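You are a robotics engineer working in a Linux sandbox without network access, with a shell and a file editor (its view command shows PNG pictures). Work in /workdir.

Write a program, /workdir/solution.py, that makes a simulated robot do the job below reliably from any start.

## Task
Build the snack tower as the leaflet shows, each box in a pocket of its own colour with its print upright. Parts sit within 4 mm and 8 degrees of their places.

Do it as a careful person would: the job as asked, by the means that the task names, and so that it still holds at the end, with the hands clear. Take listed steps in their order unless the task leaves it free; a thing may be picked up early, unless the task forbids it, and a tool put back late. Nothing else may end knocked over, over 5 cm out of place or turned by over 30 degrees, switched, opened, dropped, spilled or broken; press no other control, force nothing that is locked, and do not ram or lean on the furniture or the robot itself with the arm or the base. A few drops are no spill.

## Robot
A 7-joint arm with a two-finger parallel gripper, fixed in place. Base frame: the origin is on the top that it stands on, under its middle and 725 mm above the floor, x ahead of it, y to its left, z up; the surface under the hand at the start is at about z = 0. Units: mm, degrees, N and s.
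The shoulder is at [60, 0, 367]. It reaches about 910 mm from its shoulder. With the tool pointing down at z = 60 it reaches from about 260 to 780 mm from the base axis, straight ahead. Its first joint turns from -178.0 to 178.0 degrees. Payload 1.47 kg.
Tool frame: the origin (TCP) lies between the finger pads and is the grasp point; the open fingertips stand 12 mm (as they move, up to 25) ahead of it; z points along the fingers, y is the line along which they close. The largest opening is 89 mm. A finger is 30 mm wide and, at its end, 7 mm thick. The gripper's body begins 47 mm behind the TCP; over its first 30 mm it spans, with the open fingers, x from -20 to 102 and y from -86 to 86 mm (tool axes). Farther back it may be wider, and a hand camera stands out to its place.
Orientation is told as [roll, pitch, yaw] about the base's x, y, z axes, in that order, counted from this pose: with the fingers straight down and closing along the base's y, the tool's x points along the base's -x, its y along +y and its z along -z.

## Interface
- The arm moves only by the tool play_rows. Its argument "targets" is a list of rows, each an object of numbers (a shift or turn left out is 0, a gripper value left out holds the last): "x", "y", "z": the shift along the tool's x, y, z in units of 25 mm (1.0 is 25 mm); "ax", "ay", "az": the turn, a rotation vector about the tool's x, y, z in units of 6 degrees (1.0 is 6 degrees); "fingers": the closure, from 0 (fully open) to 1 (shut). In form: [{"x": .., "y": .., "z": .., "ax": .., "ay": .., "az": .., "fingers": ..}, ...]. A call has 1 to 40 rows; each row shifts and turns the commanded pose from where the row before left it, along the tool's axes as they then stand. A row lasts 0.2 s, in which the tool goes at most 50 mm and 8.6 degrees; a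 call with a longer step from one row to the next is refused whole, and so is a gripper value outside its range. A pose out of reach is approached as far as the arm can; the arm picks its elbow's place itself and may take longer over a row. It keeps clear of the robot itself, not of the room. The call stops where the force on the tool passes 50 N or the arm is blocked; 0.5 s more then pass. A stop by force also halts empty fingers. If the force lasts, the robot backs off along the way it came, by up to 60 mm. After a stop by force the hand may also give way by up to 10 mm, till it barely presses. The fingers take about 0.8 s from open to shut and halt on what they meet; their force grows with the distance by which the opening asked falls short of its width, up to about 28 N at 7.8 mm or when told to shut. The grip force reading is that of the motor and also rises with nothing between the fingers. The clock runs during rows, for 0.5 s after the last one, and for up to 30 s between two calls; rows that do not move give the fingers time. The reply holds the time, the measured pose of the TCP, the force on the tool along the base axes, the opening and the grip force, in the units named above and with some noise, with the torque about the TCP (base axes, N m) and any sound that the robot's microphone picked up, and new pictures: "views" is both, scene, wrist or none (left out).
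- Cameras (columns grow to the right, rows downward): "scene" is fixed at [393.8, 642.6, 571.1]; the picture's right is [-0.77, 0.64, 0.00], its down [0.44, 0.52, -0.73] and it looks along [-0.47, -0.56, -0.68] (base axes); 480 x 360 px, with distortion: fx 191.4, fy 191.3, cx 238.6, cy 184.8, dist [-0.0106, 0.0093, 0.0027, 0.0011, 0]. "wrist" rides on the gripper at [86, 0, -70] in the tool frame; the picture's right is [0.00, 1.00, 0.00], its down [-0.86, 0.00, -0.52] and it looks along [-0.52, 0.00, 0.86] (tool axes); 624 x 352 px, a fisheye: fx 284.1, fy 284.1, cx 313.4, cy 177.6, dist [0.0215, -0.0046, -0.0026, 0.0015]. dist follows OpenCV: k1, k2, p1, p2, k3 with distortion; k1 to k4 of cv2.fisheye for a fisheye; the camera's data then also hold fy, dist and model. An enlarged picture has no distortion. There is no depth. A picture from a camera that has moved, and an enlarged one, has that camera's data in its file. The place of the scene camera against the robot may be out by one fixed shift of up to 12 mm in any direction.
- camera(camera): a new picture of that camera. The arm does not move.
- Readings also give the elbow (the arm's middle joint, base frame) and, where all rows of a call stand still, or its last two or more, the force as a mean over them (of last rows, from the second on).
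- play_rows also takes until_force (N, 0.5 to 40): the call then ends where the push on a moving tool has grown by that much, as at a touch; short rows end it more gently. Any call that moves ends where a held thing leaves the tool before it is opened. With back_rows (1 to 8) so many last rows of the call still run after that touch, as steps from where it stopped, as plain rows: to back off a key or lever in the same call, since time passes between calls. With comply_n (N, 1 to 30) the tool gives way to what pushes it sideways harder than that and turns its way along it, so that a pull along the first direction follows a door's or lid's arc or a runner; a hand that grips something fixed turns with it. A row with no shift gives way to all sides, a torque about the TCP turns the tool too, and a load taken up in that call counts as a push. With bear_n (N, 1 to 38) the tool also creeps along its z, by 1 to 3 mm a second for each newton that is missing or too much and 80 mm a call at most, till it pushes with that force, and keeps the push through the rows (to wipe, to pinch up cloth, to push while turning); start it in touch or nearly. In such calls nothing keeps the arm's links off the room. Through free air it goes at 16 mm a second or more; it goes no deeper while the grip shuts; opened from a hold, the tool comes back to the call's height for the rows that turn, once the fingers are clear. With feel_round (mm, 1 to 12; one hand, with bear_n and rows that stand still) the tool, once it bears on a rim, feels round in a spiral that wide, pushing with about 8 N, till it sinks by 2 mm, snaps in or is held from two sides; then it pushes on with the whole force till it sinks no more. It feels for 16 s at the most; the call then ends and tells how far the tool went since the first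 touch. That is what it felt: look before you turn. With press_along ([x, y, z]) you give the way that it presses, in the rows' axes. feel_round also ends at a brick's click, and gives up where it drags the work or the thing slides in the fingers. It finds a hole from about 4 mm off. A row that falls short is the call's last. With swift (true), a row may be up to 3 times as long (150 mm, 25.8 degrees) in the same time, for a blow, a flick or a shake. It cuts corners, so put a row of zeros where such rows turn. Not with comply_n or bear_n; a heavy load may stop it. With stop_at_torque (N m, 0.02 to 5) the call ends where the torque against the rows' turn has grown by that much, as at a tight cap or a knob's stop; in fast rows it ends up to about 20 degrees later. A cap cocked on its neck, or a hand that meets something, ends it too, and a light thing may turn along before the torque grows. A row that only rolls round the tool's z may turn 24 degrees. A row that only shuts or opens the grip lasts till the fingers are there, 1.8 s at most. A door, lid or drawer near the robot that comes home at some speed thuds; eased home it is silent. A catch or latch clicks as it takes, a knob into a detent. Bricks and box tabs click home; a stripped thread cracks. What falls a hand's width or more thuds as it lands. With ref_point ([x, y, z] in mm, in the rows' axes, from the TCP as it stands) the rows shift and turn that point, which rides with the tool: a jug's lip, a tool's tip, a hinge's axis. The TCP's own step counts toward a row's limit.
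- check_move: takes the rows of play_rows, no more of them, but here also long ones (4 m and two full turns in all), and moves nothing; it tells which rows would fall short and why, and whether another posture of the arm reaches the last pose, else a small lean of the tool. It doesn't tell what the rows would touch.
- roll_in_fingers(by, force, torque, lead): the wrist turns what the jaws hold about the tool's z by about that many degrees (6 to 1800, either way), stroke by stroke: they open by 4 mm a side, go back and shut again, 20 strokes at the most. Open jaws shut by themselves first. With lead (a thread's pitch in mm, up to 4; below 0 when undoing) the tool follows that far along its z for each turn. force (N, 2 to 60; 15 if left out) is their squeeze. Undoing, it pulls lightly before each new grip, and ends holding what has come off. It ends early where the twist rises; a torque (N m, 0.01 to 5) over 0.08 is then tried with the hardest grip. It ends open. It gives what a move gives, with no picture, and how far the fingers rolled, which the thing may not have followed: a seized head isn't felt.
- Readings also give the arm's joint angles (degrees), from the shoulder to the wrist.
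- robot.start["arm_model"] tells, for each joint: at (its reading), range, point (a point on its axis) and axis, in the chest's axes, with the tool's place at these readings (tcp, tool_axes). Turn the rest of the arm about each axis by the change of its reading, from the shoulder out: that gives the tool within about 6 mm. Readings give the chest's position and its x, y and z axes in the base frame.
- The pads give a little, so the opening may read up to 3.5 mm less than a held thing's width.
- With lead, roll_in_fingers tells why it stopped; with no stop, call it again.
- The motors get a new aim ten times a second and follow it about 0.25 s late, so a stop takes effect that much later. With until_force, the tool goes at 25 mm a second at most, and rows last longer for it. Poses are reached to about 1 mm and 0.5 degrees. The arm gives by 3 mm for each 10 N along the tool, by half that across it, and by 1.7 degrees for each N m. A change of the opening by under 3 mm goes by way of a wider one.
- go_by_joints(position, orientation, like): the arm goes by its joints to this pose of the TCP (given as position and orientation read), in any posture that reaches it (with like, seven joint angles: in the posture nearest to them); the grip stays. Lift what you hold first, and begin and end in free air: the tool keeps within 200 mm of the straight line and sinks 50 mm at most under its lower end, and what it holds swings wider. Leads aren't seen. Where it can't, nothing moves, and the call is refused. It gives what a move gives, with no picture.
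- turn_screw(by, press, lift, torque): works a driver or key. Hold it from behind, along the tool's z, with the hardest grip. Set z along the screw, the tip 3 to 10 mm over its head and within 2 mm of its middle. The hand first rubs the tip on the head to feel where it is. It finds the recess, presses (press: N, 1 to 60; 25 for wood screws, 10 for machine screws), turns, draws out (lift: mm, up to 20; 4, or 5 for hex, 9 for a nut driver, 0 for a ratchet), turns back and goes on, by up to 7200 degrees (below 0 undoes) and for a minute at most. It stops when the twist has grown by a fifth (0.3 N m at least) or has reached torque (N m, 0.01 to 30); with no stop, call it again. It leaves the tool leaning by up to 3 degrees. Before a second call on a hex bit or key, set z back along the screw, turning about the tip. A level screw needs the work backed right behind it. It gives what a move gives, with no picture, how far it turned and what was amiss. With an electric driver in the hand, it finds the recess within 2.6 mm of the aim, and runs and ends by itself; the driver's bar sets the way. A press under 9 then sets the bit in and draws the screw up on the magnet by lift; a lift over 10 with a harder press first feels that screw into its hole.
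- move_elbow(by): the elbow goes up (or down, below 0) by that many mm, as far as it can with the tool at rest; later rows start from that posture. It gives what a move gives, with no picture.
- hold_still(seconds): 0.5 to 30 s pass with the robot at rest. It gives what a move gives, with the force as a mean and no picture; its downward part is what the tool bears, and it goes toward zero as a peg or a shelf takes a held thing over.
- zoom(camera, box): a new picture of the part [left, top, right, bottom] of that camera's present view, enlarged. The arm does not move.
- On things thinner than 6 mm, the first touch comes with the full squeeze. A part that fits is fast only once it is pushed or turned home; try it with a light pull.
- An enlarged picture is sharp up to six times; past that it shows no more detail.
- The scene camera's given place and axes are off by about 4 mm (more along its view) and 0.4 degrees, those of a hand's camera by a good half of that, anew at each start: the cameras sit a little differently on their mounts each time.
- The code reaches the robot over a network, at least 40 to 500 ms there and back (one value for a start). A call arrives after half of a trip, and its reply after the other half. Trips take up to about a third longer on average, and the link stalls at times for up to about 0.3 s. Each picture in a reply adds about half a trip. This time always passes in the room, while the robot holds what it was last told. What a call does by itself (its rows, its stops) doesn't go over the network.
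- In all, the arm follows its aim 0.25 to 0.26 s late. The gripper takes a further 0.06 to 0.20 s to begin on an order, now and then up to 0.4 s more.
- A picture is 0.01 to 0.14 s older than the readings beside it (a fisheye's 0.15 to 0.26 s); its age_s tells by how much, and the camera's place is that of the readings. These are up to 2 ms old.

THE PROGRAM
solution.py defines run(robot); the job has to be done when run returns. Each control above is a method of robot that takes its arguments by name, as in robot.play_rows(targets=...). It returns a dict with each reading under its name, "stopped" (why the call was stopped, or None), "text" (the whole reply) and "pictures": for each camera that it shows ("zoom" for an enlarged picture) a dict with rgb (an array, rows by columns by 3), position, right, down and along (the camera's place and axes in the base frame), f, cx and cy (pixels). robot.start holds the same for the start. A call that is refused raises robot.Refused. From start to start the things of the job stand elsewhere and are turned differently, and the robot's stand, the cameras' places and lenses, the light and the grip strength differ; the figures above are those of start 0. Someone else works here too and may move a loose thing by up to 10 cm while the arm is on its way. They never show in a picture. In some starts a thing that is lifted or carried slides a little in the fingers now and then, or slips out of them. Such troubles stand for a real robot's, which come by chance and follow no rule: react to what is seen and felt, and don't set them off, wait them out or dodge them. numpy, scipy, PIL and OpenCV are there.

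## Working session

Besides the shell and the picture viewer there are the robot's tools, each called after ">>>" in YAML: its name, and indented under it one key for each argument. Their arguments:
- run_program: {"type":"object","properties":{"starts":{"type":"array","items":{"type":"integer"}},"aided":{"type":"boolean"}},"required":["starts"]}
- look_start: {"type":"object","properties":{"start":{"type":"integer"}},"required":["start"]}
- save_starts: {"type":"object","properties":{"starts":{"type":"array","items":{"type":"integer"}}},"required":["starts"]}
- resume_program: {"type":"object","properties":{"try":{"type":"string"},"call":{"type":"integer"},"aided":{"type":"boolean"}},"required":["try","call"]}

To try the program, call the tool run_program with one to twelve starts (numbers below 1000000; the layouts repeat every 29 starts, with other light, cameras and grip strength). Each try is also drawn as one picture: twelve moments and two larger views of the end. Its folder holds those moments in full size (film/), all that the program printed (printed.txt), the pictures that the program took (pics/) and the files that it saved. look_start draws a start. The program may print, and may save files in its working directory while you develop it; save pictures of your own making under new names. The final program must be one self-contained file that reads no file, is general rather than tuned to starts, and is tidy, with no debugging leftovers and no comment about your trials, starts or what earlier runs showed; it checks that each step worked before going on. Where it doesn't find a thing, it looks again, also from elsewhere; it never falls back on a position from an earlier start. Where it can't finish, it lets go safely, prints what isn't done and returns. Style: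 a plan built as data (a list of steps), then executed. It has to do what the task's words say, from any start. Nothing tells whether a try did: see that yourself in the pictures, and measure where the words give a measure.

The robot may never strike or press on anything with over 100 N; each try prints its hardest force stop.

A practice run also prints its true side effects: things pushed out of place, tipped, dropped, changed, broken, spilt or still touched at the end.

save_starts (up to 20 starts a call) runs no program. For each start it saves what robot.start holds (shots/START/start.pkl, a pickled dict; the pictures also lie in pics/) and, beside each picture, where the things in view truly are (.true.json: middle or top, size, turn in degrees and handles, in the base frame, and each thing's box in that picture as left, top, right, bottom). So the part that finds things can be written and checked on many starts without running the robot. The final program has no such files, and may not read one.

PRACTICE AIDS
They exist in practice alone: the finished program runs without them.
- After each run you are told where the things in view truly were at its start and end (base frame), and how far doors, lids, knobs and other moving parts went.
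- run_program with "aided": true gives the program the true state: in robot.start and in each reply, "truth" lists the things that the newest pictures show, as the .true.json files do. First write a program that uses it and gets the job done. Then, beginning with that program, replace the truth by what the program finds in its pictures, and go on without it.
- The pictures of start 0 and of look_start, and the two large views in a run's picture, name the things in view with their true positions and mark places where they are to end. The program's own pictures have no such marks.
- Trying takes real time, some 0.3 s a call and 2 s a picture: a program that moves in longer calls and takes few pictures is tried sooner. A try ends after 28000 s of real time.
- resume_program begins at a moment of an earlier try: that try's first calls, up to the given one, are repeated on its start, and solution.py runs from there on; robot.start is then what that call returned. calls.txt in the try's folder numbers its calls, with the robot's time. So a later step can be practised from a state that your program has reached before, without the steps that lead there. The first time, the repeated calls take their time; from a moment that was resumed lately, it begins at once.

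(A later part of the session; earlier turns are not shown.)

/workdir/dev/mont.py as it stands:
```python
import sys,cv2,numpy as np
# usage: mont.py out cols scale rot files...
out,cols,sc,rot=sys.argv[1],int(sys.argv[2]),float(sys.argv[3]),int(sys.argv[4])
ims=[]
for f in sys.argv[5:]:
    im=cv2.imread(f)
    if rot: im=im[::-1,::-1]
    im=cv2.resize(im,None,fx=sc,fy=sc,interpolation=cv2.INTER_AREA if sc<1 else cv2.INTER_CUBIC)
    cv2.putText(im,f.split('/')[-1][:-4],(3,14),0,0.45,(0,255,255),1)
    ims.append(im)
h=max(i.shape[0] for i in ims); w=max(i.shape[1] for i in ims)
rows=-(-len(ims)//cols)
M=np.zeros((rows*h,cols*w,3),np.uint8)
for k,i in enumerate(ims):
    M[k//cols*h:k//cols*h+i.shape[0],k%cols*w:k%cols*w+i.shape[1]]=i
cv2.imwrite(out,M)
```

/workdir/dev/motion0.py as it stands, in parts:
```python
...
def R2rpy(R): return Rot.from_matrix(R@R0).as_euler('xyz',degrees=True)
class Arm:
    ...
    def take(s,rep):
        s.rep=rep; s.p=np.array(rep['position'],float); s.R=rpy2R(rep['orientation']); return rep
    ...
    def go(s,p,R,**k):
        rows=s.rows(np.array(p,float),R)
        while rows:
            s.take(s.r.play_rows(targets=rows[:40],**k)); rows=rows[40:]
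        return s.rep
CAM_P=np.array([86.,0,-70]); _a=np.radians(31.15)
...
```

View /tmp/m.png

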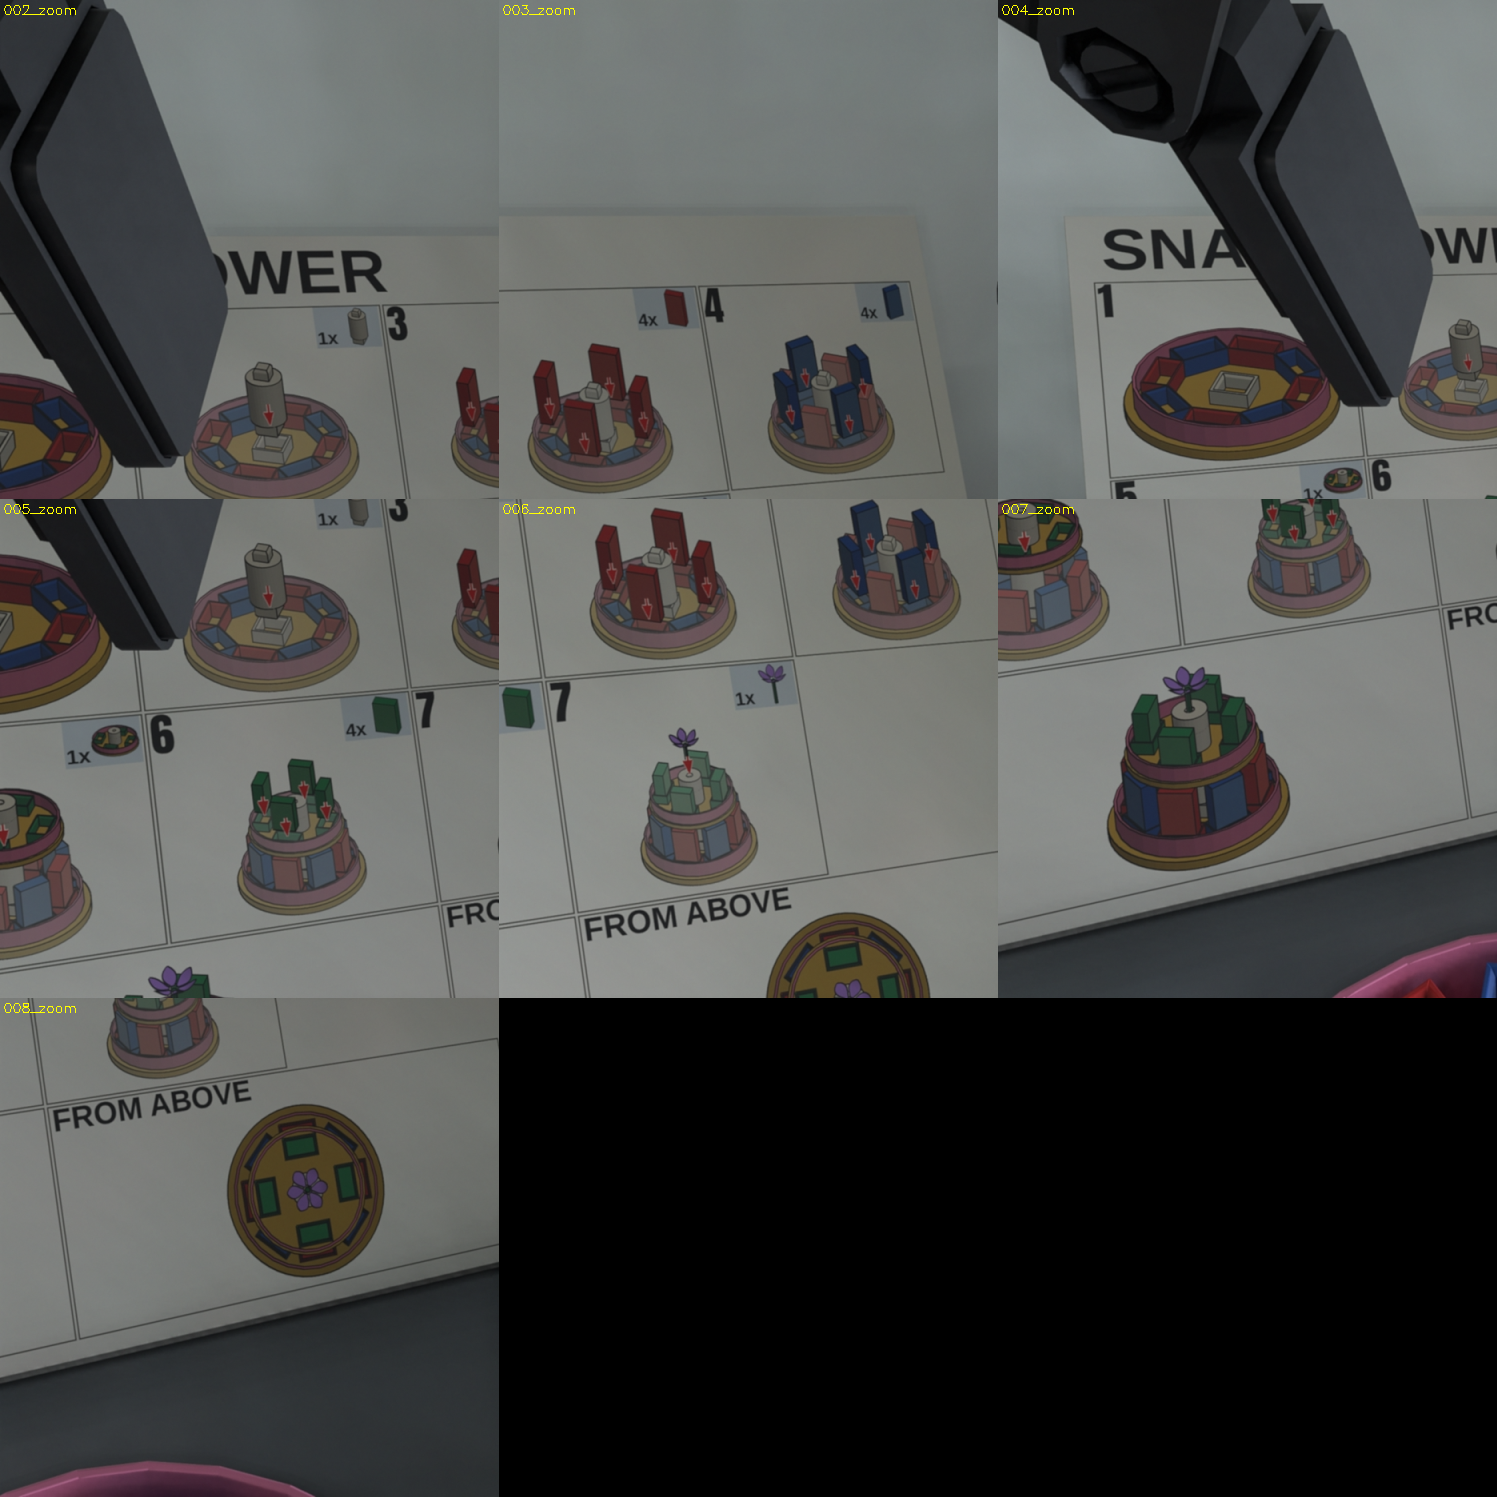

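View /tmp/m2.png

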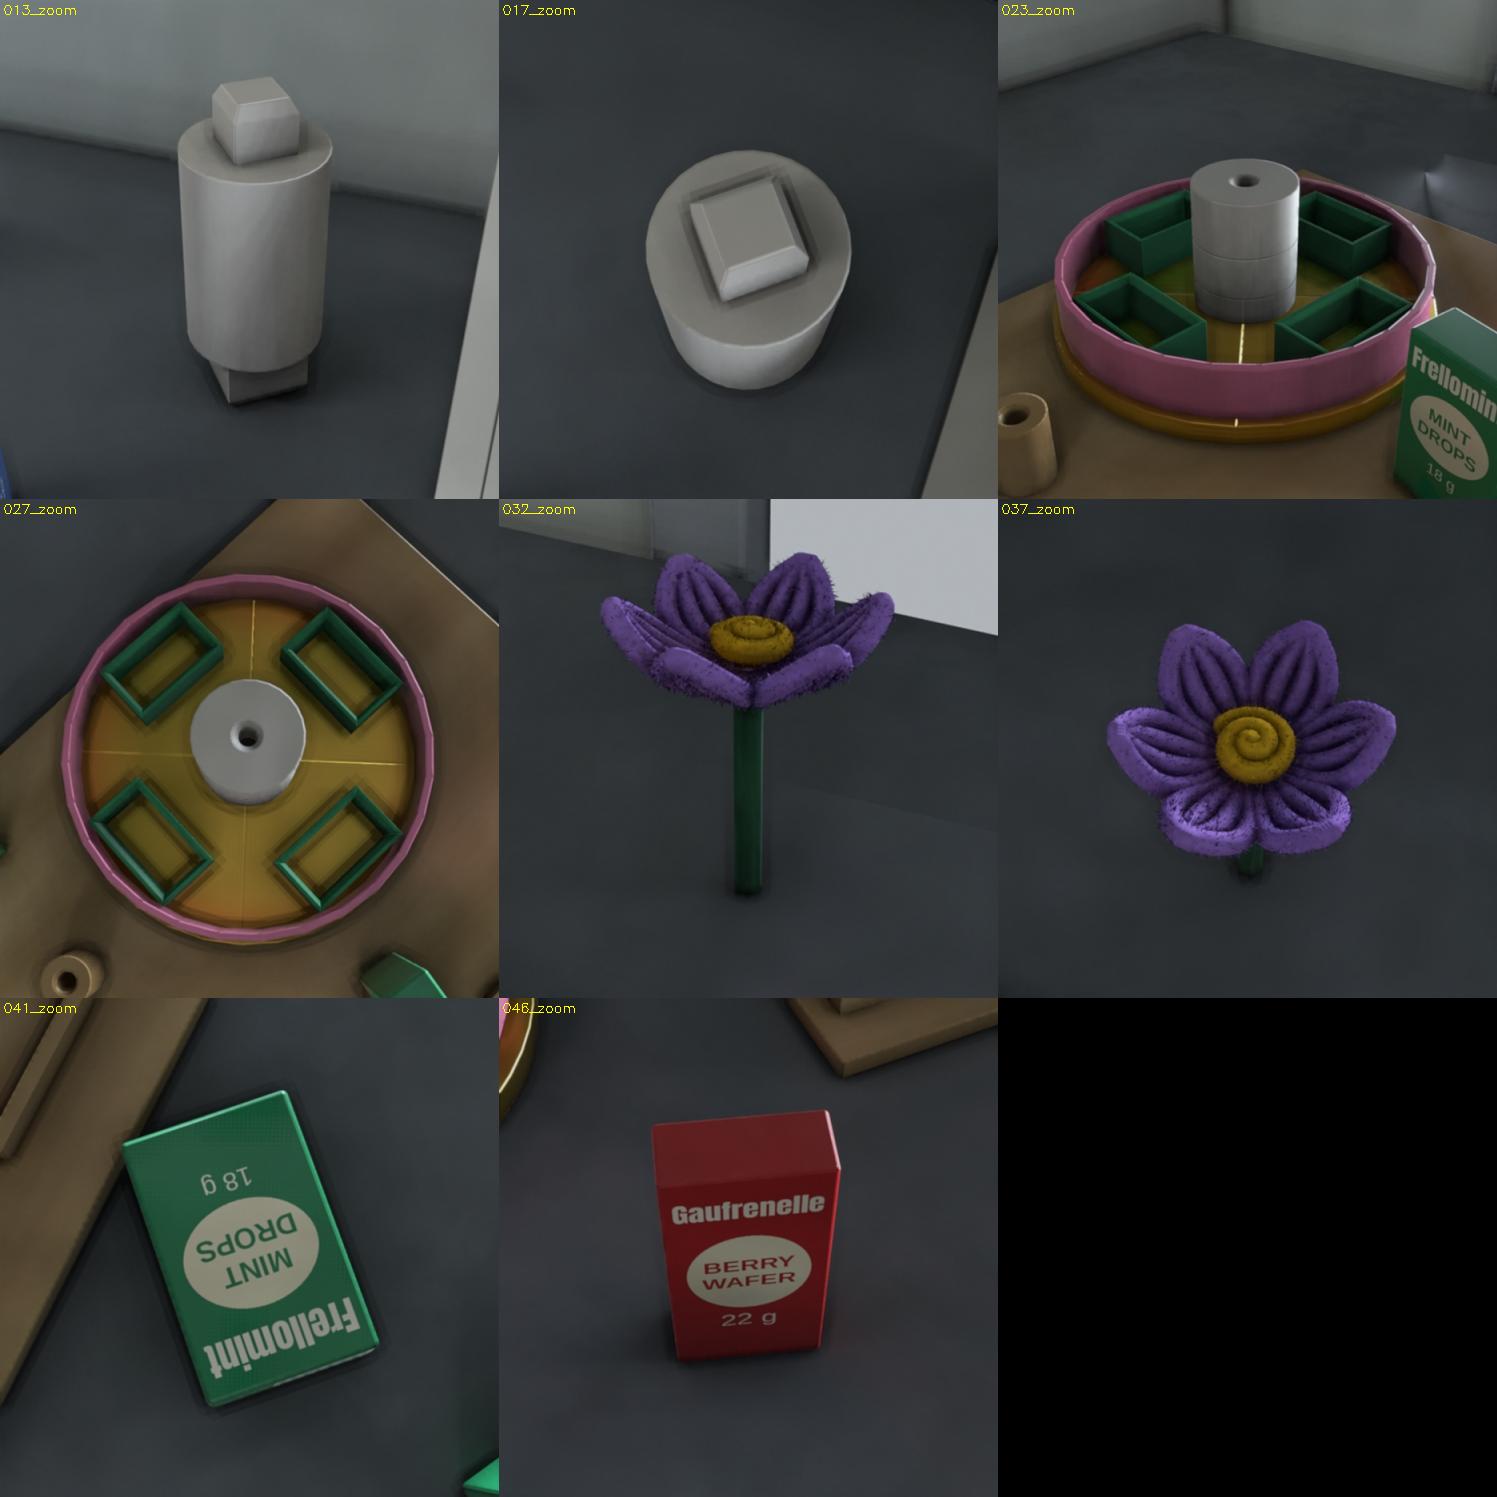

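```bash
cd /workdir; python3 - <<'E'
import cv2,numpy as np
for name,sc,cols in (('wrist',0.5,5),('scene',0.55,6)):
    ims=[]
    for s in range(29):
        im=cv2.imread(f'shots/{s}/pics/000_{name}.png')
        im=cv2.resize(im,None,fx=sc,fy=sc,interpolation=cv2.INTER_AREA)
        cv2.putText(im,str(s),(3,16),0,0.6,(0,255,255),2); ims.append(im)
    ims+= [ims[0]*0]*(30-29)
    cv2.imwrite(f'/tmp/{name}.png',np.vstack([np.hstack(ims[i:i+cols]) for i in range(0,30,cols)]))
E
```

```text
(no output)
```

View /tmp/wrist.png

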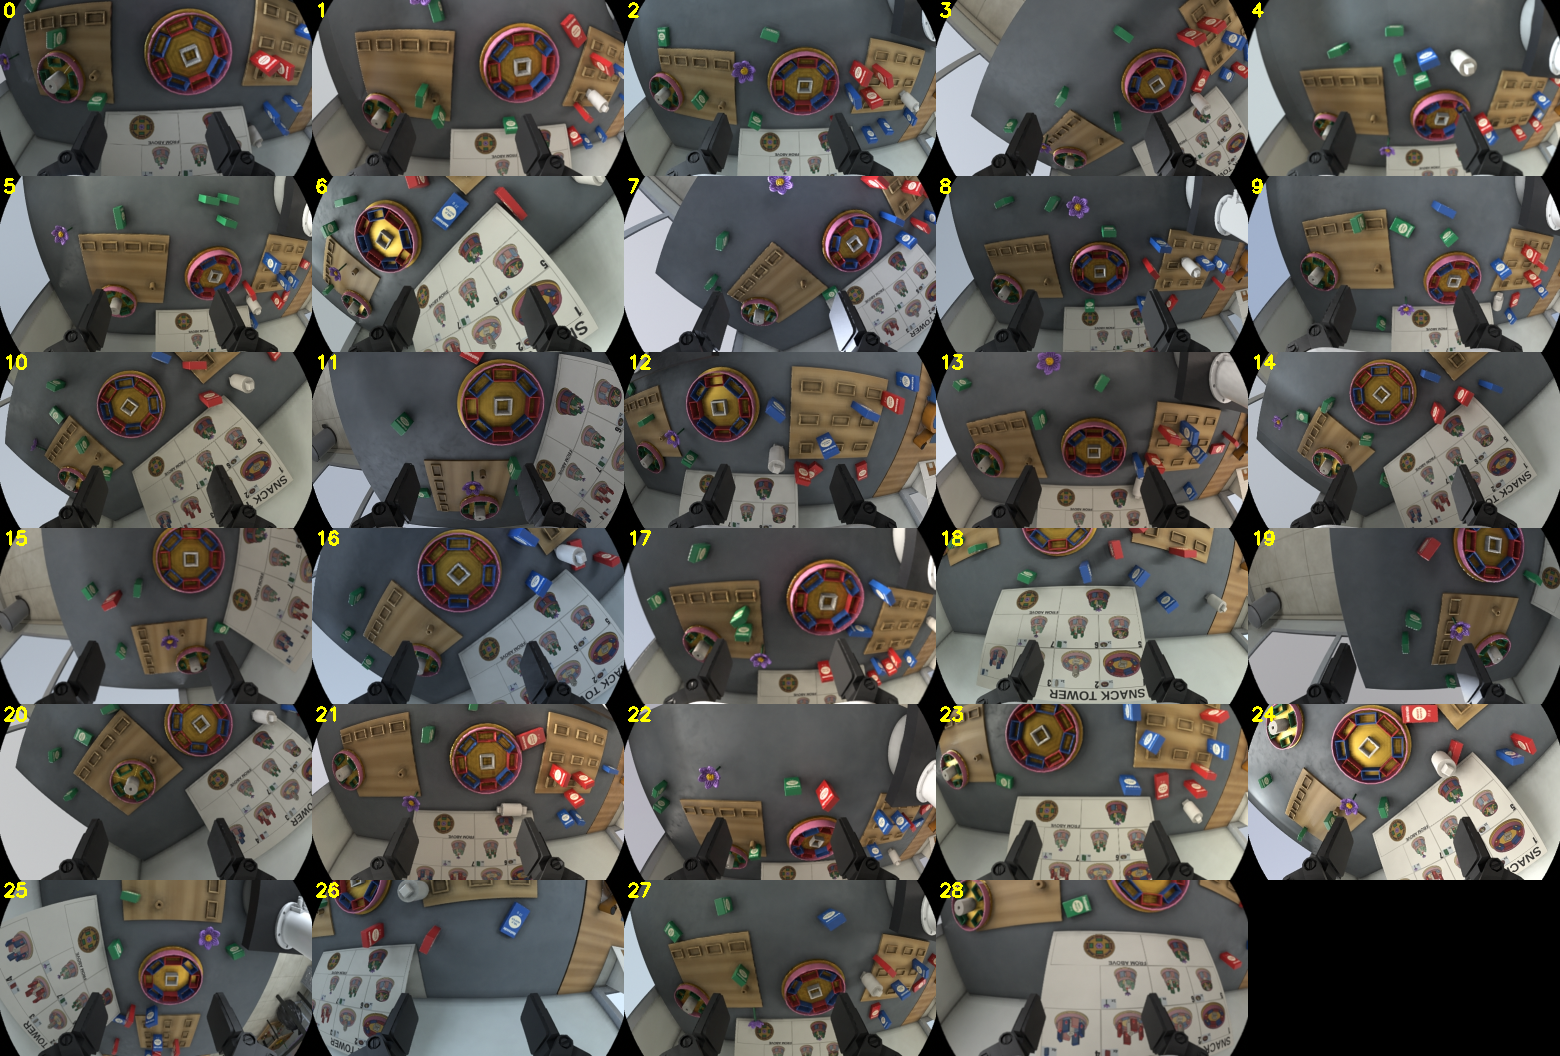

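View /tmp/scene.png

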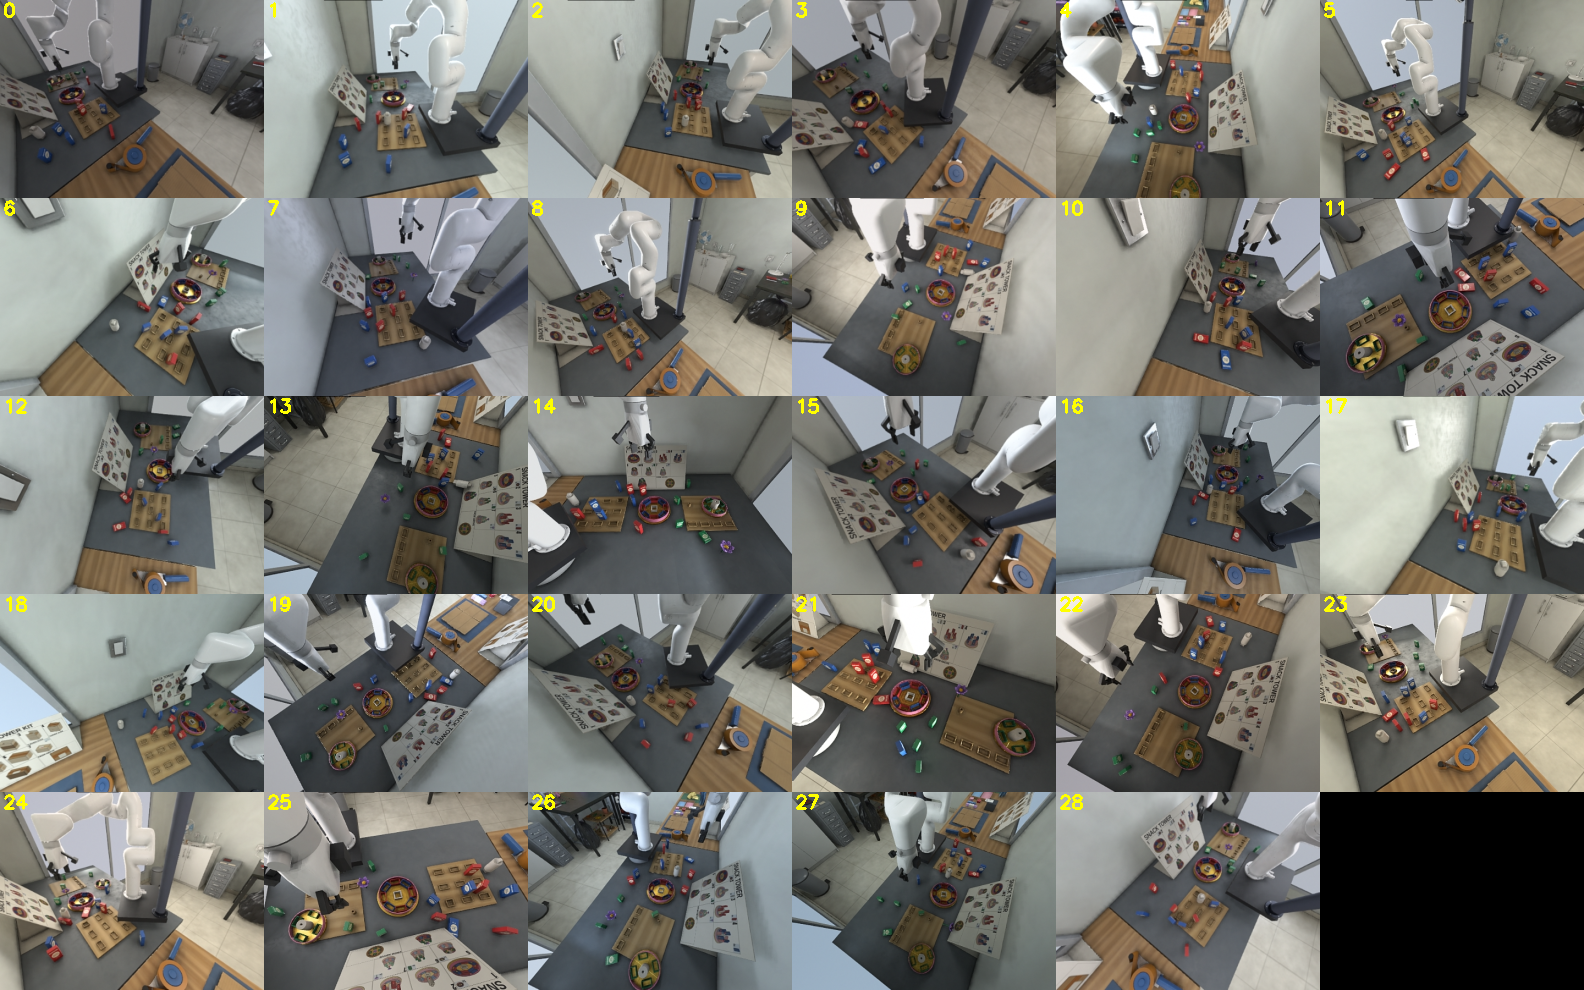

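```bash
cd /workdir; cat > dev/kin0.py <<'E'
class Chain:
    def __init__(s,start):
        m=start['arm_model']; C=np.array(start['chest axes']).T; c=np.array(start['chest position'])
        s.at=np.radians(m['at']); s.lo,s.hi=np.radians(m['range']).T
        s.pt=np.array(m['point'])+np.round(c); s.ax=np.array(m['axis'],float); s.ax/=np.linalg.norm(s.ax,axis=1)[:,None]
        s.p=np.array(m['tcp'])+np.round(c); s.R=np.array(m['tool_axes']).T
        s.K=np.array([np.cross(np.eye(3),a) for a in s.ax]); s.K2=s.K@s.K
    def fk(s,q):
        q=np.atleast_2d(q); n=len(q); d=q-s.at
        R=np.broadcast_to(np.eye(3),(n,3,3)); t=np.zeros((n,3)); P=np.empty((n,7,3)); A=np.empty((n,7,3))
        for i in range(7):
            A[:,i]=R@s.ax[i]; P[:,i]=R@s.pt[i]+t
            R=R@(np.eye(3)+np.sin(d[:,i,None,None])*s.K[i]+(1-np.cos(d[:,i,None,None]))*s.K2[i])
            t=P[:,i]-R@s.pt[i]
        return R@s.p+t,R@s.R,P,A
    def ik(s,p,R,q,it=60):
        q=np.array(np.atleast_2d(q),float)
        for k in range(it):
            pp,RR,P,A=s.fk(q)
            e=np.concatenate([(p-pp)/300,Rot.from_matrix(R@RR.transpose(0,2,1)).as_rotvec()],1)
            J=np.concatenate([np.cross(A,pp[:,None]-P)/300,A],2).transpose(0,2,1)
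            W=np.ones(7); W[2]=0.15
            Jw=J*W
            dq=W*(Jw.transpose(0,2,1)@np.linalg.solve(Jw@Jw.transpose(0,2,1)+1e-3*np.eye(6),e[...,None]))[...,0]
            dq/=np.maximum(1,np.abs(dq).max(1,keepdims=True)/0.4)
            q=np.clip(q+dq,s.lo+.03,s.hi-.03)
        return q,np.linalg.norm(e,axis=1)*300
def best_ik(ch,p,R):
    az=np.arctan2(p[1],p[0]-60)
    seeds=np.array([[az,0,0,2.1,j5,0.8,j7] for j5 in (0,1,-1) for j7 in (-2,0,2)])
    q,e=ch.ik(p,R,seeds)
    c=e*10+np.abs(q[:,2])*2+np.abs(q[:,4])+np.abs(q[:,6])*.1
    i=c.argmin(); return q[i],e[i]
def tilt_R(az,tilt,spin=0):
    # tool leaning towards azimuth az by tilt, camera on the upper/outer side when spin=0
    return Rot.from_euler('ZYZ',[az,180-tilt,180+spin],degrees=True).as_matrix()
E
cat dev/motion0.py dev/kin0.py > solution.py; cat >> solution.py <<'E'
import time
def run(robot):
    a=Arm(robot); ch=Chain(robot.start)
    def J(p,R):
        p=np.array(p,float); q,e=best_ik(ch,p,R); t=time.time(); c=a.rep['clock']
        try: a.take(robot.go_by_joints(position=p.tolist(),orientation=R2rpy(R).tolist(),like=np.degrees(q).tolist()))
        except robot.Refused as x: print('refused',x); return
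        f=ch.fk(np.radians(a.rep['joint angles']))
        print('J',p,'e',round(e,2),np.degrees(q).round(),a.rep['joint angles'],'err',(a.p-p).round(1),np.degrees(Rot.from_matrix(a.R@R.T).as_rotvec()).round(2),'fk',(f[0][0]-a.p).round(1),'t %.1f sim %.1f'%(time.time()-t,a.rep['clock']-c),a.rep['stopped'])
    def zs(P,half):
        pic=robot.start['pictures']['scene']; d=np.array(P)-pic['position']; z=d@pic['along']
        u,v=pic['cx']+pic['f']*(d@pic['right'])/z,pic['cy']+pic['f']*(d@pic['down'])/z; h=pic['f']*half/z
        t=time.time(); robot.zoom(camera='scene',box=[max(0,u-h),max(0,v-h),u+h,v+h]); print('zoom',time.time()-t)
    J([350,-200,380],tilt_R(-30,31)); print(a.rep['text'])
    t=time.time(); robot.camera(camera='wrist'); print('cam',time.time()-t)
    t=time.time(); r=robot.zoom(camera='wrist',box=[137,1,489,351]); print('zoom',time.time()-t,{k:(v if k!='rgb' else v.shape) for k,v in r['pictures']['zoom'].items()})
    t=time.time(); r=robot.zoom(camera='wrist',box=[0,0,624,352]); print('zoom',time.time()-t,{k:(v if k!='rgb' else v.shape) for k,v in r['pictures']['zoom'].items()})
    t=time.time(); r=robot.zoom(camera='wrist',box=[300,160,330,190]); print('zoom',time.time()-t,{k:(v if k!='rgb' else v.shape) for k,v in r['pictures']['zoom'].items()})
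    J([300,250,250],tilt_R(-30,0)); zs([300,250,350],200)
    J([300,250,250],tilt_R(60,0)); zs([300,250,350],200)
    for f in (0.3,0.55,0.8,1.0,0.8):
        t=time.time(); c=a.rep['clock']; a.take(robot.play_rows(targets=[dict(fingers=f)])); print(f,a.rep['width'],a.rep['gripper_force'],a.p,'t %.1f sim %.1f'%(time.time()-t,a.rep['clock']-c))
    zs([300,250,300],110)
    zs([0,0,50],300)
    for i in range(4):
        p0=a.p.copy(); t=time.time(); c=a.rep['clock']; a.take(robot.play_rows(targets=[dict(x=0.)]*(1+i*10))); print('still',(a.p-p0).round(2),a.rep['orientation'],a.rep['force'],'t %.1f sim %.1f'%(time.time()-t,a.rep['clock']-c))
    for d in (0.5,0.5,1,2,5,-9,40,-40):
        p0=a.p.copy(); a.take(robot.play_rows(targets=[dict(x=d/25)])); print(d,(a.R.T@(a.p-p0)).round(2))
    J([100,-400,380],tilt_R(-85,45))
    J([-100,300,380],tilt_R(120,31))
    J([700,-300,200],tilt_R(-25,50))
    J([230,0,200],tilt_R(0,-10))
    t=time.time(); print(robot.check_move(targets=[dict(z=5)])['text'],time.time()-t)
    t=time.time(); print(robot.check_move(targets=[dict(x=-8)]),time.time()-t)
E
```

```text
(no output)
```

>>> run_program:
  starts: [0]

```text
start 0: the program ran to its end; ended at 42 s after 34 calls; force stops 2, the hardest at 59 N; side effects: tower leaflet is still touched; picture: runs/006_start0/film.png
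truly, at the start (base frame, mm): tower base middle [321.0, -197.0, 19.0], turned -65.0 degrees; centre post middle [577.0, 66.0, 50.0], turned -50.0 degrees; red wafer box middle [253.0, 309.0, 20.0], turned 69.0 degrees; blue wafer box middle [486.0, 109.0, 40.0], turned 35.0 degrees; red wafer box middle [316.0, -14.0, 48.0], turned 134.0 degrees; blue wafer box middle [570.0, 225.0, 40.0], turned -110.0 degrees; red wafer box middle [135.0, -289.0, 40.0], turned 66.0 degrees; blue wafer box middle [453.0, 211.0, 40.0], turned -92.0 degrees; red wafer box middle [323.0, 58.0, 48.0], turned -162.0 degrees; blue wafer box middle [209.0, 144.0, 48.0], turned -45.0 degrees; green mint box middle [150.0, -579.0, 9.0], turned 39.0 degrees; green mint box middle [262.0, -495.0, 36.0], turned -15.0 degrees; green mint box middle [74.0, -558.0, 28.0], turned -125.0 degrees; green mint box middle [434.0, -421.0, 36.0], turned 88.0 degrees; upper tier middle [372.0, -530.0, 37.0], turned -97.0 degrees; flower topper middle [289.0, -710.0, 35.0], turned -88.0 degrees
truly, at the end (base frame, mm): tower base middle [188.0, -267.0, 19.0], turned -66.0 degrees; centre post middle [577.0, 66.0, 50.0], turned -50.0 degrees; red wafer box middle [253.0, 309.0, 20.0], turned 69.0 degrees; blue wafer box middle [486.0, 109.0, 40.0], turned 35.0 degrees; red wafer box middle [301.0, -9.0, 48.0], turned 134.0 degrees; blue wafer box middle [570.0, 225.0, 40.0], turned -110.0 degrees; red wafer box middle [72.0, -331.0, 40.0], turned 63.0 degrees; blue wafer box middle [453.0, 211.0, 40.0], turned -92.0 degrees; red wafer box middle [317.0, 61.0, 48.0], turned -162.0 degrees; blue wafer box middle [204.0, 147.0, 48.0], turned -46.0 degrees; green mint box middle [150.0, -579.0, 9.0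], turned 39.0 degrees; green mint box middle [74.0, -558.0, 28.0], turned -125.0 degrees; wafer board middle [265.0, 104.0, 10.0], turned -89.0 degrees; snack tower leaflet middle [422.0, -221.0, 137.0], turned -43.0 degrees
83.9]), 'right': array([-0.496 , -0.8683,  0.002 ]), 'down': array([-0.8683,  0.496 , -0.0011]), 'along': array([-0.    , -0.0023, -1.    ]), 'f': 2327.8, 'cx': 298.7, 'cy': 333.3, 'age_s': 0.199, 'rgb': (624, 624, 3)}
J [300. 250. 250.] e 0.0 [ 46. -18.  -0. 149.  -0.  49.  76.] [44.4, -17.9, 1.9, 148.8, 0.8, 49.0, 75.9] err [-0.9  0.2 -0.2] [ 0.09 -0.05 -0.2 ] fk [-0.2  0.  -0.2] t 1.8 sim 3.3 None
zoom 1.453174352645874
J [300. 250. 250.] e 0.0 [ 46. -18.   0. 149.   0.  49. -14.] [47.5, -17.7, -1.4, 148.6, -0.4, 49.1, -13.3] err [-0.1 -0.1 -0.5] [ 0.05  0.09 -0.2 ] fk [0.1 0.  0.1] t 1.8 sim 2.7 None
zoom 0.895714521408081
0.3 61.9 0.1 [299.9 249.9 249.4] t 0.9 sim 1.4
0.55 40.1 0.1 [299.9 249.8 249.3] t 0.8 sim 1.2
0.8 18.0 0.1 [299.9 249.8 249.3] t 1.4 sim 1.2
1.0 0.0 22.6 [300.1 249.9 250.6] t 0.8 sim 1.3
0.8 17.9 0.1 [300.1 249.9 250.5] t 0.9 sim 1.2
zoom 0.9672811031341553
zoom 0.7479522228240967
still [0. 0. 0.] [-0.1, 0.0, -120.1] [0.3, 0.5, 0.2] t 0.6 sim 1.1
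still [0. 0. 0.] [-0.1, 0.0, -120.1] [0.3, 0.3, -0.2] t 1.7 sim 2.8
still [0. 0. 0.] [-0.1, 0.0, -120.1] [0.1, -0.6, -0.4] t 3.2 sim 4.8
still [0. 0. 0.] [-0.1, 0.0, -120.1] [0.6, -0.3, -0.3] t 4.2 sim 6.9
0.5 [0. 0. 0.]
0.5 [ 0.89 -0.05  1.  ]
1 [ 1.45  0.31 -0.  ]
2 [ 1.89  0.06 -0.8 ]
5 [ 4.82 -0.25  0.3 ]
-9 [-9.12 -0.38  0.4 ]
40 [41.03  1.18 -0.77]
-40 [-41.15  -1.     0.43]
refused it found no way there; nothing moved
refused it found no way there; nothing moved
J [ 700. -300.  200.] e 0.0 [-25.  40.   0. 110.  -0. -20.  -0.] [4.2, 17.7, -1.7, 128.6, -4.1, -2.0, -4.2] err [-41.5 331.3  31.7] [-3.21 15.41 33.52] fk [-0.1  0.6  0.4] t 1.1 sim 2.0 the force on the tool passed its limit at 59 N (the readings are from after the stop); the commanded pose is now the measured one
J [230.   0. 200.] e 0.0 [ -0. -48.  -0. 175.   0.  62.  -0.] [0.7, -38.3, 1.5, 165.7, -1.8, 53.0, 1.0] err [82.6  1.3 35.5] [-2.23 -9.54  2.12] fk [0.5 0.1 0.4] t 2.1 sim 2.0 the force on the tool passed its limit at 50 N (the readings are from after the stop); the commanded pose is now the measured one
every row is in reach 0.19977521896362305
{'stopped': None, 'text': "would fall short: row 1 (row 1: the arm would meet the robot's body; short by 77.0 mm and 0.0 degrees; no clear posture reaches the last pose from here)", 'would fall short': "row 1 (row 1: the arm would meet the robot's body; short by 77.0 mm and 0.0 degrees; no clear posture reaches the last pose from here)", 'pictures': {}} 0.37815165519714355
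```

```bash
cd /workdir; cat runs/006*/printed.txt | cut -c1-330; ls runs/006*/pics | grep png
```

```text
J [ 350. -200.  380.] e 0.0 [-36. -49.  -0. 159.   5.  39.  -9.] [-35.1, -49.3, -0.7, 159.6, 3.8, 38.8, -8.4] err [ 0.1  0.2 -0.6] [-0.2 -0.   0.3] fk [ 0.1  0.  -0.1] t 2.0 sim 3.5 None
clock: 3.5
position: [350.1, -199.8, 379.4]
orientation: [0.2, 31.1, 150.4]
force: [-0.5, 0.3, -0.8]
wrist_torque: [-0.06, -0.02, 0.0]
width: 88.7
gripper_force: 0.1
joint angles: [-35.1, -49.3, -0.7, 159.6, 3.8, 38.8, -8.4]
elbow: [-92.3, 104.8, 600.9]
chest position: [0.2, 0.2, 367.0]
chest axes: [[1.0, 0.0, 0.0], [0.0, 1.0, 0.0], [0.0, 0.0, 1.0]]
cam 1.7227261066436768
zoom 1.4506030082702637 {'position': array([ 381.9, -218. ,  483.8]), 'right': array([-0.4957, -0.8685,  0.0022]), 'down': array([-0.8685,  0.4957, -0.001 ]), 'along': array([-2.0e-04, -2.5e-03, -1.0e+00]), 'f': 375.6, 'cx': 312.8, 'cy': 315.6, 'age_s': 0.169, 'rgb': (624, 624, 3)}
zoom 1.3511497974395752 {'position': array([ 381.9, -218. ,  483.9]), 'right': array([-0.4959, -0.8683,  0.002 ]), 'down': array([-0.8683,  0.4959, -0.0011]), 'along': array([-0.    , -0.0024, -1.    ]), 'f': 145.5, 'cx': 311.8, 'cy': 311.8, 'age_s': 0.182, 'rgb': (624, 624, 3)}
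zoom 1.4058105945587158 {'position': array([ 382. , -218.1,  483.9]), 'right': array([-0.496 , -0.8683,  0.002 ]), 'down': array([-0.8683,  0.496 , -0.0011]), 'along': array([-0.    , -0.0023, -1.    ]), 'f': 2327.8, 'cx': 298.7, 'cy': 333.3, 'age_s': 0.199, 'rgb': (624, 624, 3)}
J [300. 250. 250.] e 0.0 [ 46. -18.  -0. 149.  -0.  49.  76.] [44.4, -17.9, 1.9, 148.8, 0.8, 49.0, 75.9] err [-0.9  0.2 -0.2] [ 0.09 -0.05 -0.2 ] fk [-0.2  0.  -0.2] t 1.8 sim 3.3 None
zoom 1.453174352645874
J [300. 250. 250.] e 0.0 [ 46. -18.   0. 149.   0.  49. -14.] [47.5, -17.7, -1.4, 148.6, -0.4, 49.1, -13.3] err [-0.1 -0.1 -0.5] [ 0.05  0.09 -0.2 ] fk [0.1 0.  0.1] t 1.8 sim 2.7 None
zoom 0.895714521408081
0.3 61.9 0.1 [299.9 249.9 249.4] t 0.9 sim 1.4
0.55 40.1 0.1 [299.9 249.8 249.3] t 0.8 sim 1.2
0.8 18.0 0.1 [299.9 249.8 249.3] t 1.4 sim 1.2
1.0 0.0 22.6 [300.1 249.9 250.6] t 0.8 sim 1.3
0.8 17.9 0.1 [300.1 249.9 250.5] t 0.9 sim 1.2
zoom 0.9672811031341553
zoom 0.7479522228240967
still [0. 0. 0.] [-0.1, 0.0, -120.1] [0.3, 0.5, 0.2] t 0.6 sim 1.1
still [0. 0. 0.] [-0.1, 0.0, -120.1] [0.3, 0.3, -0.2] t 1.7 sim 2.8
still [0. 0. 0.] [-0.1, 0.0, -120.1] [0.1, -0.6, -0.4] t 3.2 sim 4.8
still [0. 0. 0.] [-0.1, 0.0, -120.1] [0.6, -0.3, -0.3] t 4.2 sim 6.9
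0.5 [0. 0. 0.]
0.5 [ 0.89 -0.05  1.  ]
1 [ 1.45  0.31 -0.  ]
2 [ 1.89  0.06 -0.8 ]
5 [ 4.82 -0.25  0.3 ]
-9 [-9.12 -0.38  0.4 ]
40 [41.03  1.18 -0.77]
-40 [-41.15  -1.     0.43]
refused it found no way there; nothing moved
refused it found no way there; nothing moved
J [ 700. -300.  200.] e 0.0 [-25.  40.   0. 110.  -0. -20.  -0.] [4.2, 17.7, -1.7, 128.6, -4.1, -2.0, -4.2] err [-41.5 331.3  31.7] [-3.21 15.41 33.52] fk [-0.1  0.6  0.4] t 1.1 sim 2.0 the force on the tool passed its limit at 59 N (the readings are from after the stop); the commanded pose is now the measured one
J [230.   0. 200.] e 0.0 [ -0. -48.  -0. 175.   0.  62.  -0.] [0.7, -38.3, 1.5, 165.7, -1.8, 53.0, 1.0] err [82.6  1.3 35.5] [-2.23 -9.54  2.12] fk [0.5 0.1 0.4] t 2.1 sim 2.0 the force on the tool passed its limit at 50 N (the readings are from after the stop); the commanded pose is now the measured one
every row is in reach 0.19977521896362305
{'stopped': None, 'text': "would fall short: row 1 (row 1: the arm would meet the robot's body; short by 77.0 mm and 0.0 degrees; no clear posture reaches the last pose from here)", 'would fall short': "row 1 (row 1: the arm would meet the robot's body; short by 77.0 mm and 0.0 degrees; no clear posture reaches the last pose fro
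000_scene.png
000_wrist.png
002_wrist.png
003_zoom.png
004_zoom.png
005_zoom.png
008_zoom.png
010_zoom.png
017_zoom.png
018_zoom.png
```

```bash
cd /workdir; P=runs/006_start0/pics; python3 dev/mont.py /tmp/m.png 2 1.3 0 $P/008_zoom.png $P/010_zoom.png $P/017_zoom.png $P/018_zoom.png; python3 dev/mont.py /tmp/m2.png 2 1 0 $P/002_wrist.png $P/003_zoom.png
```

```text
(no output)
```

View /tmp/m.png

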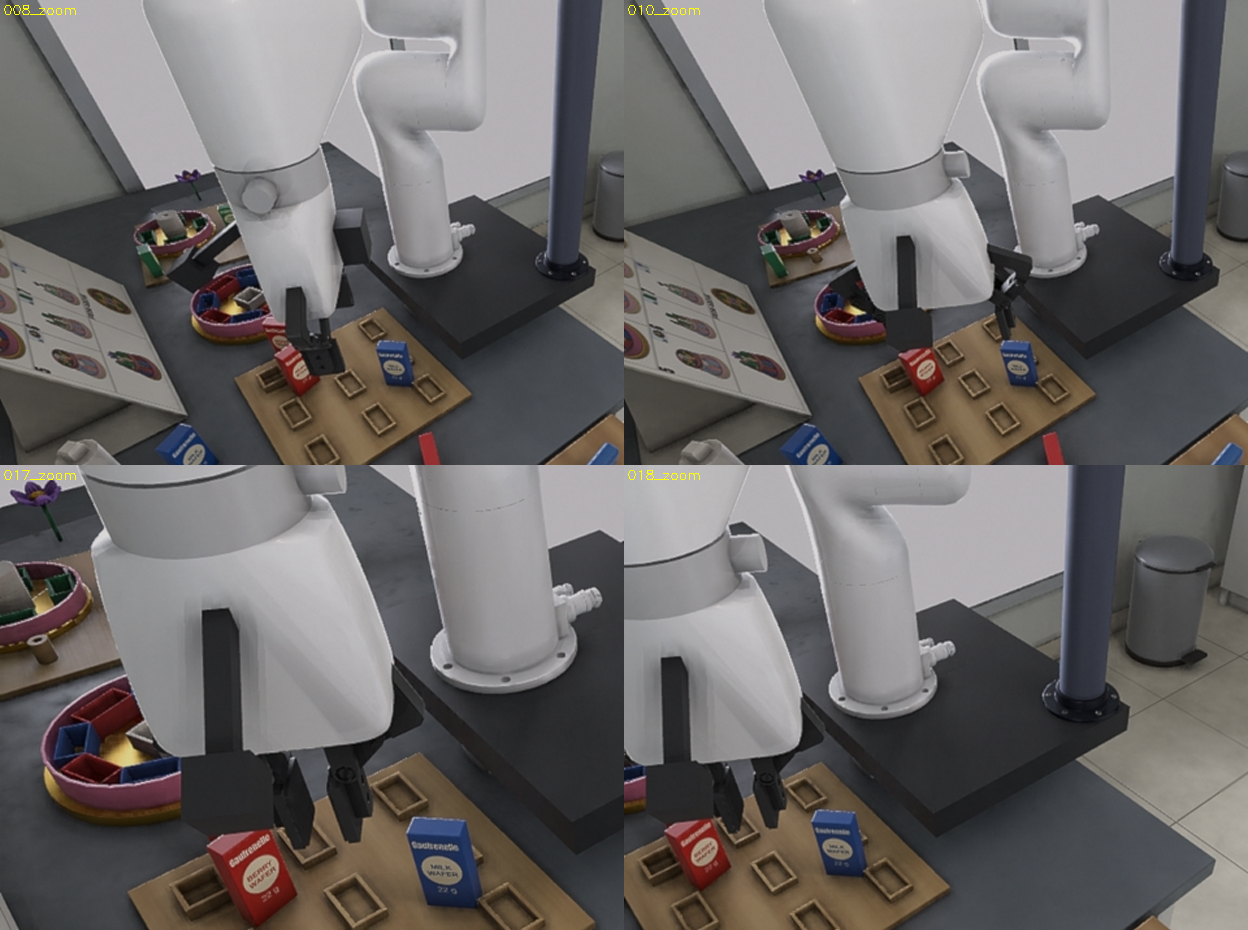

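View /tmp/m2.png

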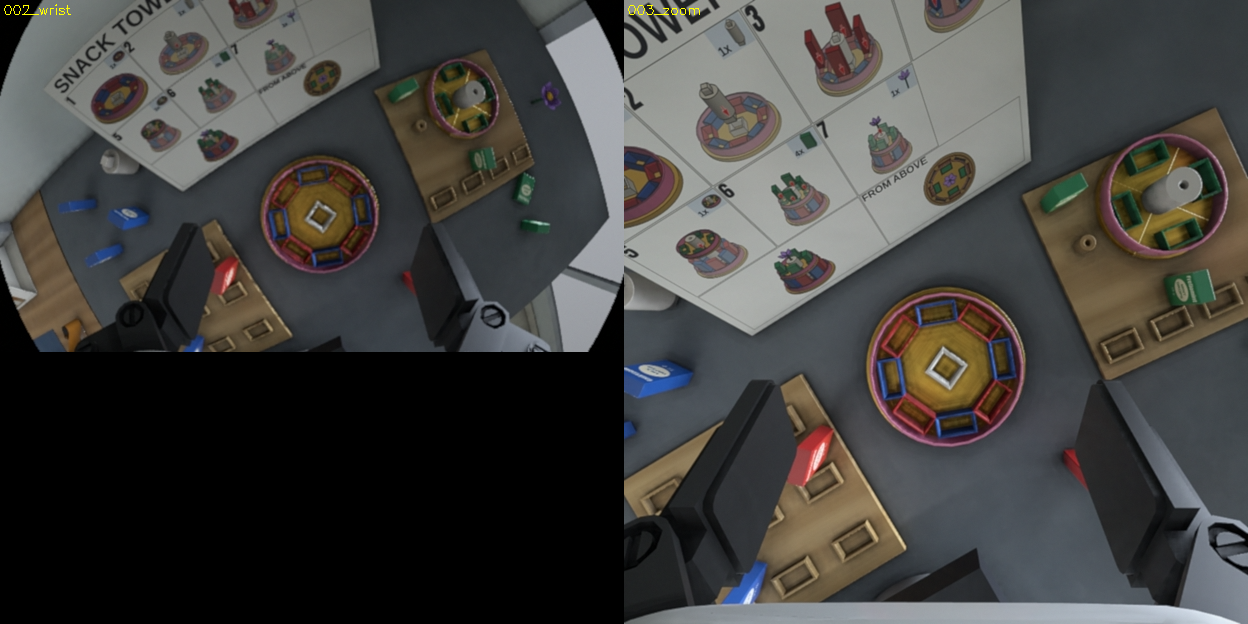

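```bash
cd /workdir; cat > dev/collect.py <<'E'
import time
def run(robot):
    t0=time.time()
    a=Arm(robot); ch=Chain(robot.start)
    def travel(p,R):
        q,e=best_ik(ch,p,R); q0=np.radians(a.rep['joint angles'])
        n=int(np.ceil(max(abs(q[0]-q0[0])/0.9,1e-3)))
        for i in range(1,n+1):
            qi=q0+(q-q0)*i/n; f=ch.fk(qi)
            try: a.take(robot.go_by_joints(position=f[0][0].tolist(),orientation=R2rpy(f[1][0]).tolist(),like=np.degrees(qi).tolist()))
            except robot.Refused as x: print('refused',x,np.degrees(q0).round(),np.degrees(qi).round()); return False
            if a.rep['stopped']: print(a.rep['stopped'])
        return True
    a.go([a.p[0],a.p[1],400],a.R)
    for rho,h,pitch,azs in ((300,520,10,range(-110,131,40)),(480,500,15,range(110,-101,-30))):
        for az in azs:
            R=tilt_R(az,31.15+pitch); c=np.array([60+rho*np.cos(np.radians(az)),rho*np.sin(np.radians(az)),h])
            if travel(c-R@CAM_P,R):
                r=robot.zoom(camera='wrist',box=[123,0,503,330])
    print('real',time.time()-t0,time.strftime('%H:%M:%S'),r['pictures']['zoom']['f'],r['pictures']['zoom']['cy'])
E
cat dev/motion0.py dev/kin0.py dev/collect.py > solution.py
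python3 - <<'E'
import json,numpy as np
j=json.load(open('/workdir/runs/006_start0/pics/018_zoom.json'))
def bp(u,v,z):
    u=(u-624)/1.3;v=(v-465)/1.3
    d=np.array(j['along'])+(u-j['cx'])/j['f']*np.array(j['right'])+(v-j['cy'])/j['f']*np.array(j['down'])
    p=np.array(j['position']); return (p+d*(z-p[2])/d[2]).round()
for z in (100,):
  for n,u,v in (('near',936,812),('right',1128,706),('far',954,600),('pole',1082,702),('base',882,690),('poleedge',1120,702),('baseedge',936,683)): print(z,n,bp(u,v,z))
for z in (70,75,80): print(bp(936,835,z))
E
```

```text
100 near [147. 217. 100.]
100 right [-124.  215.  100.]
100 far [-122. -126.  100.]
100 pole [-89. 175. 100.]
100 base [ 77.   3. 100.]
100 poleedge [-123.  203.  100.]
100 baseedge [ 19.  33. 100.]
[150. 217.  70.]
[153. 221.  75.]
[155. 226.  80.]
```

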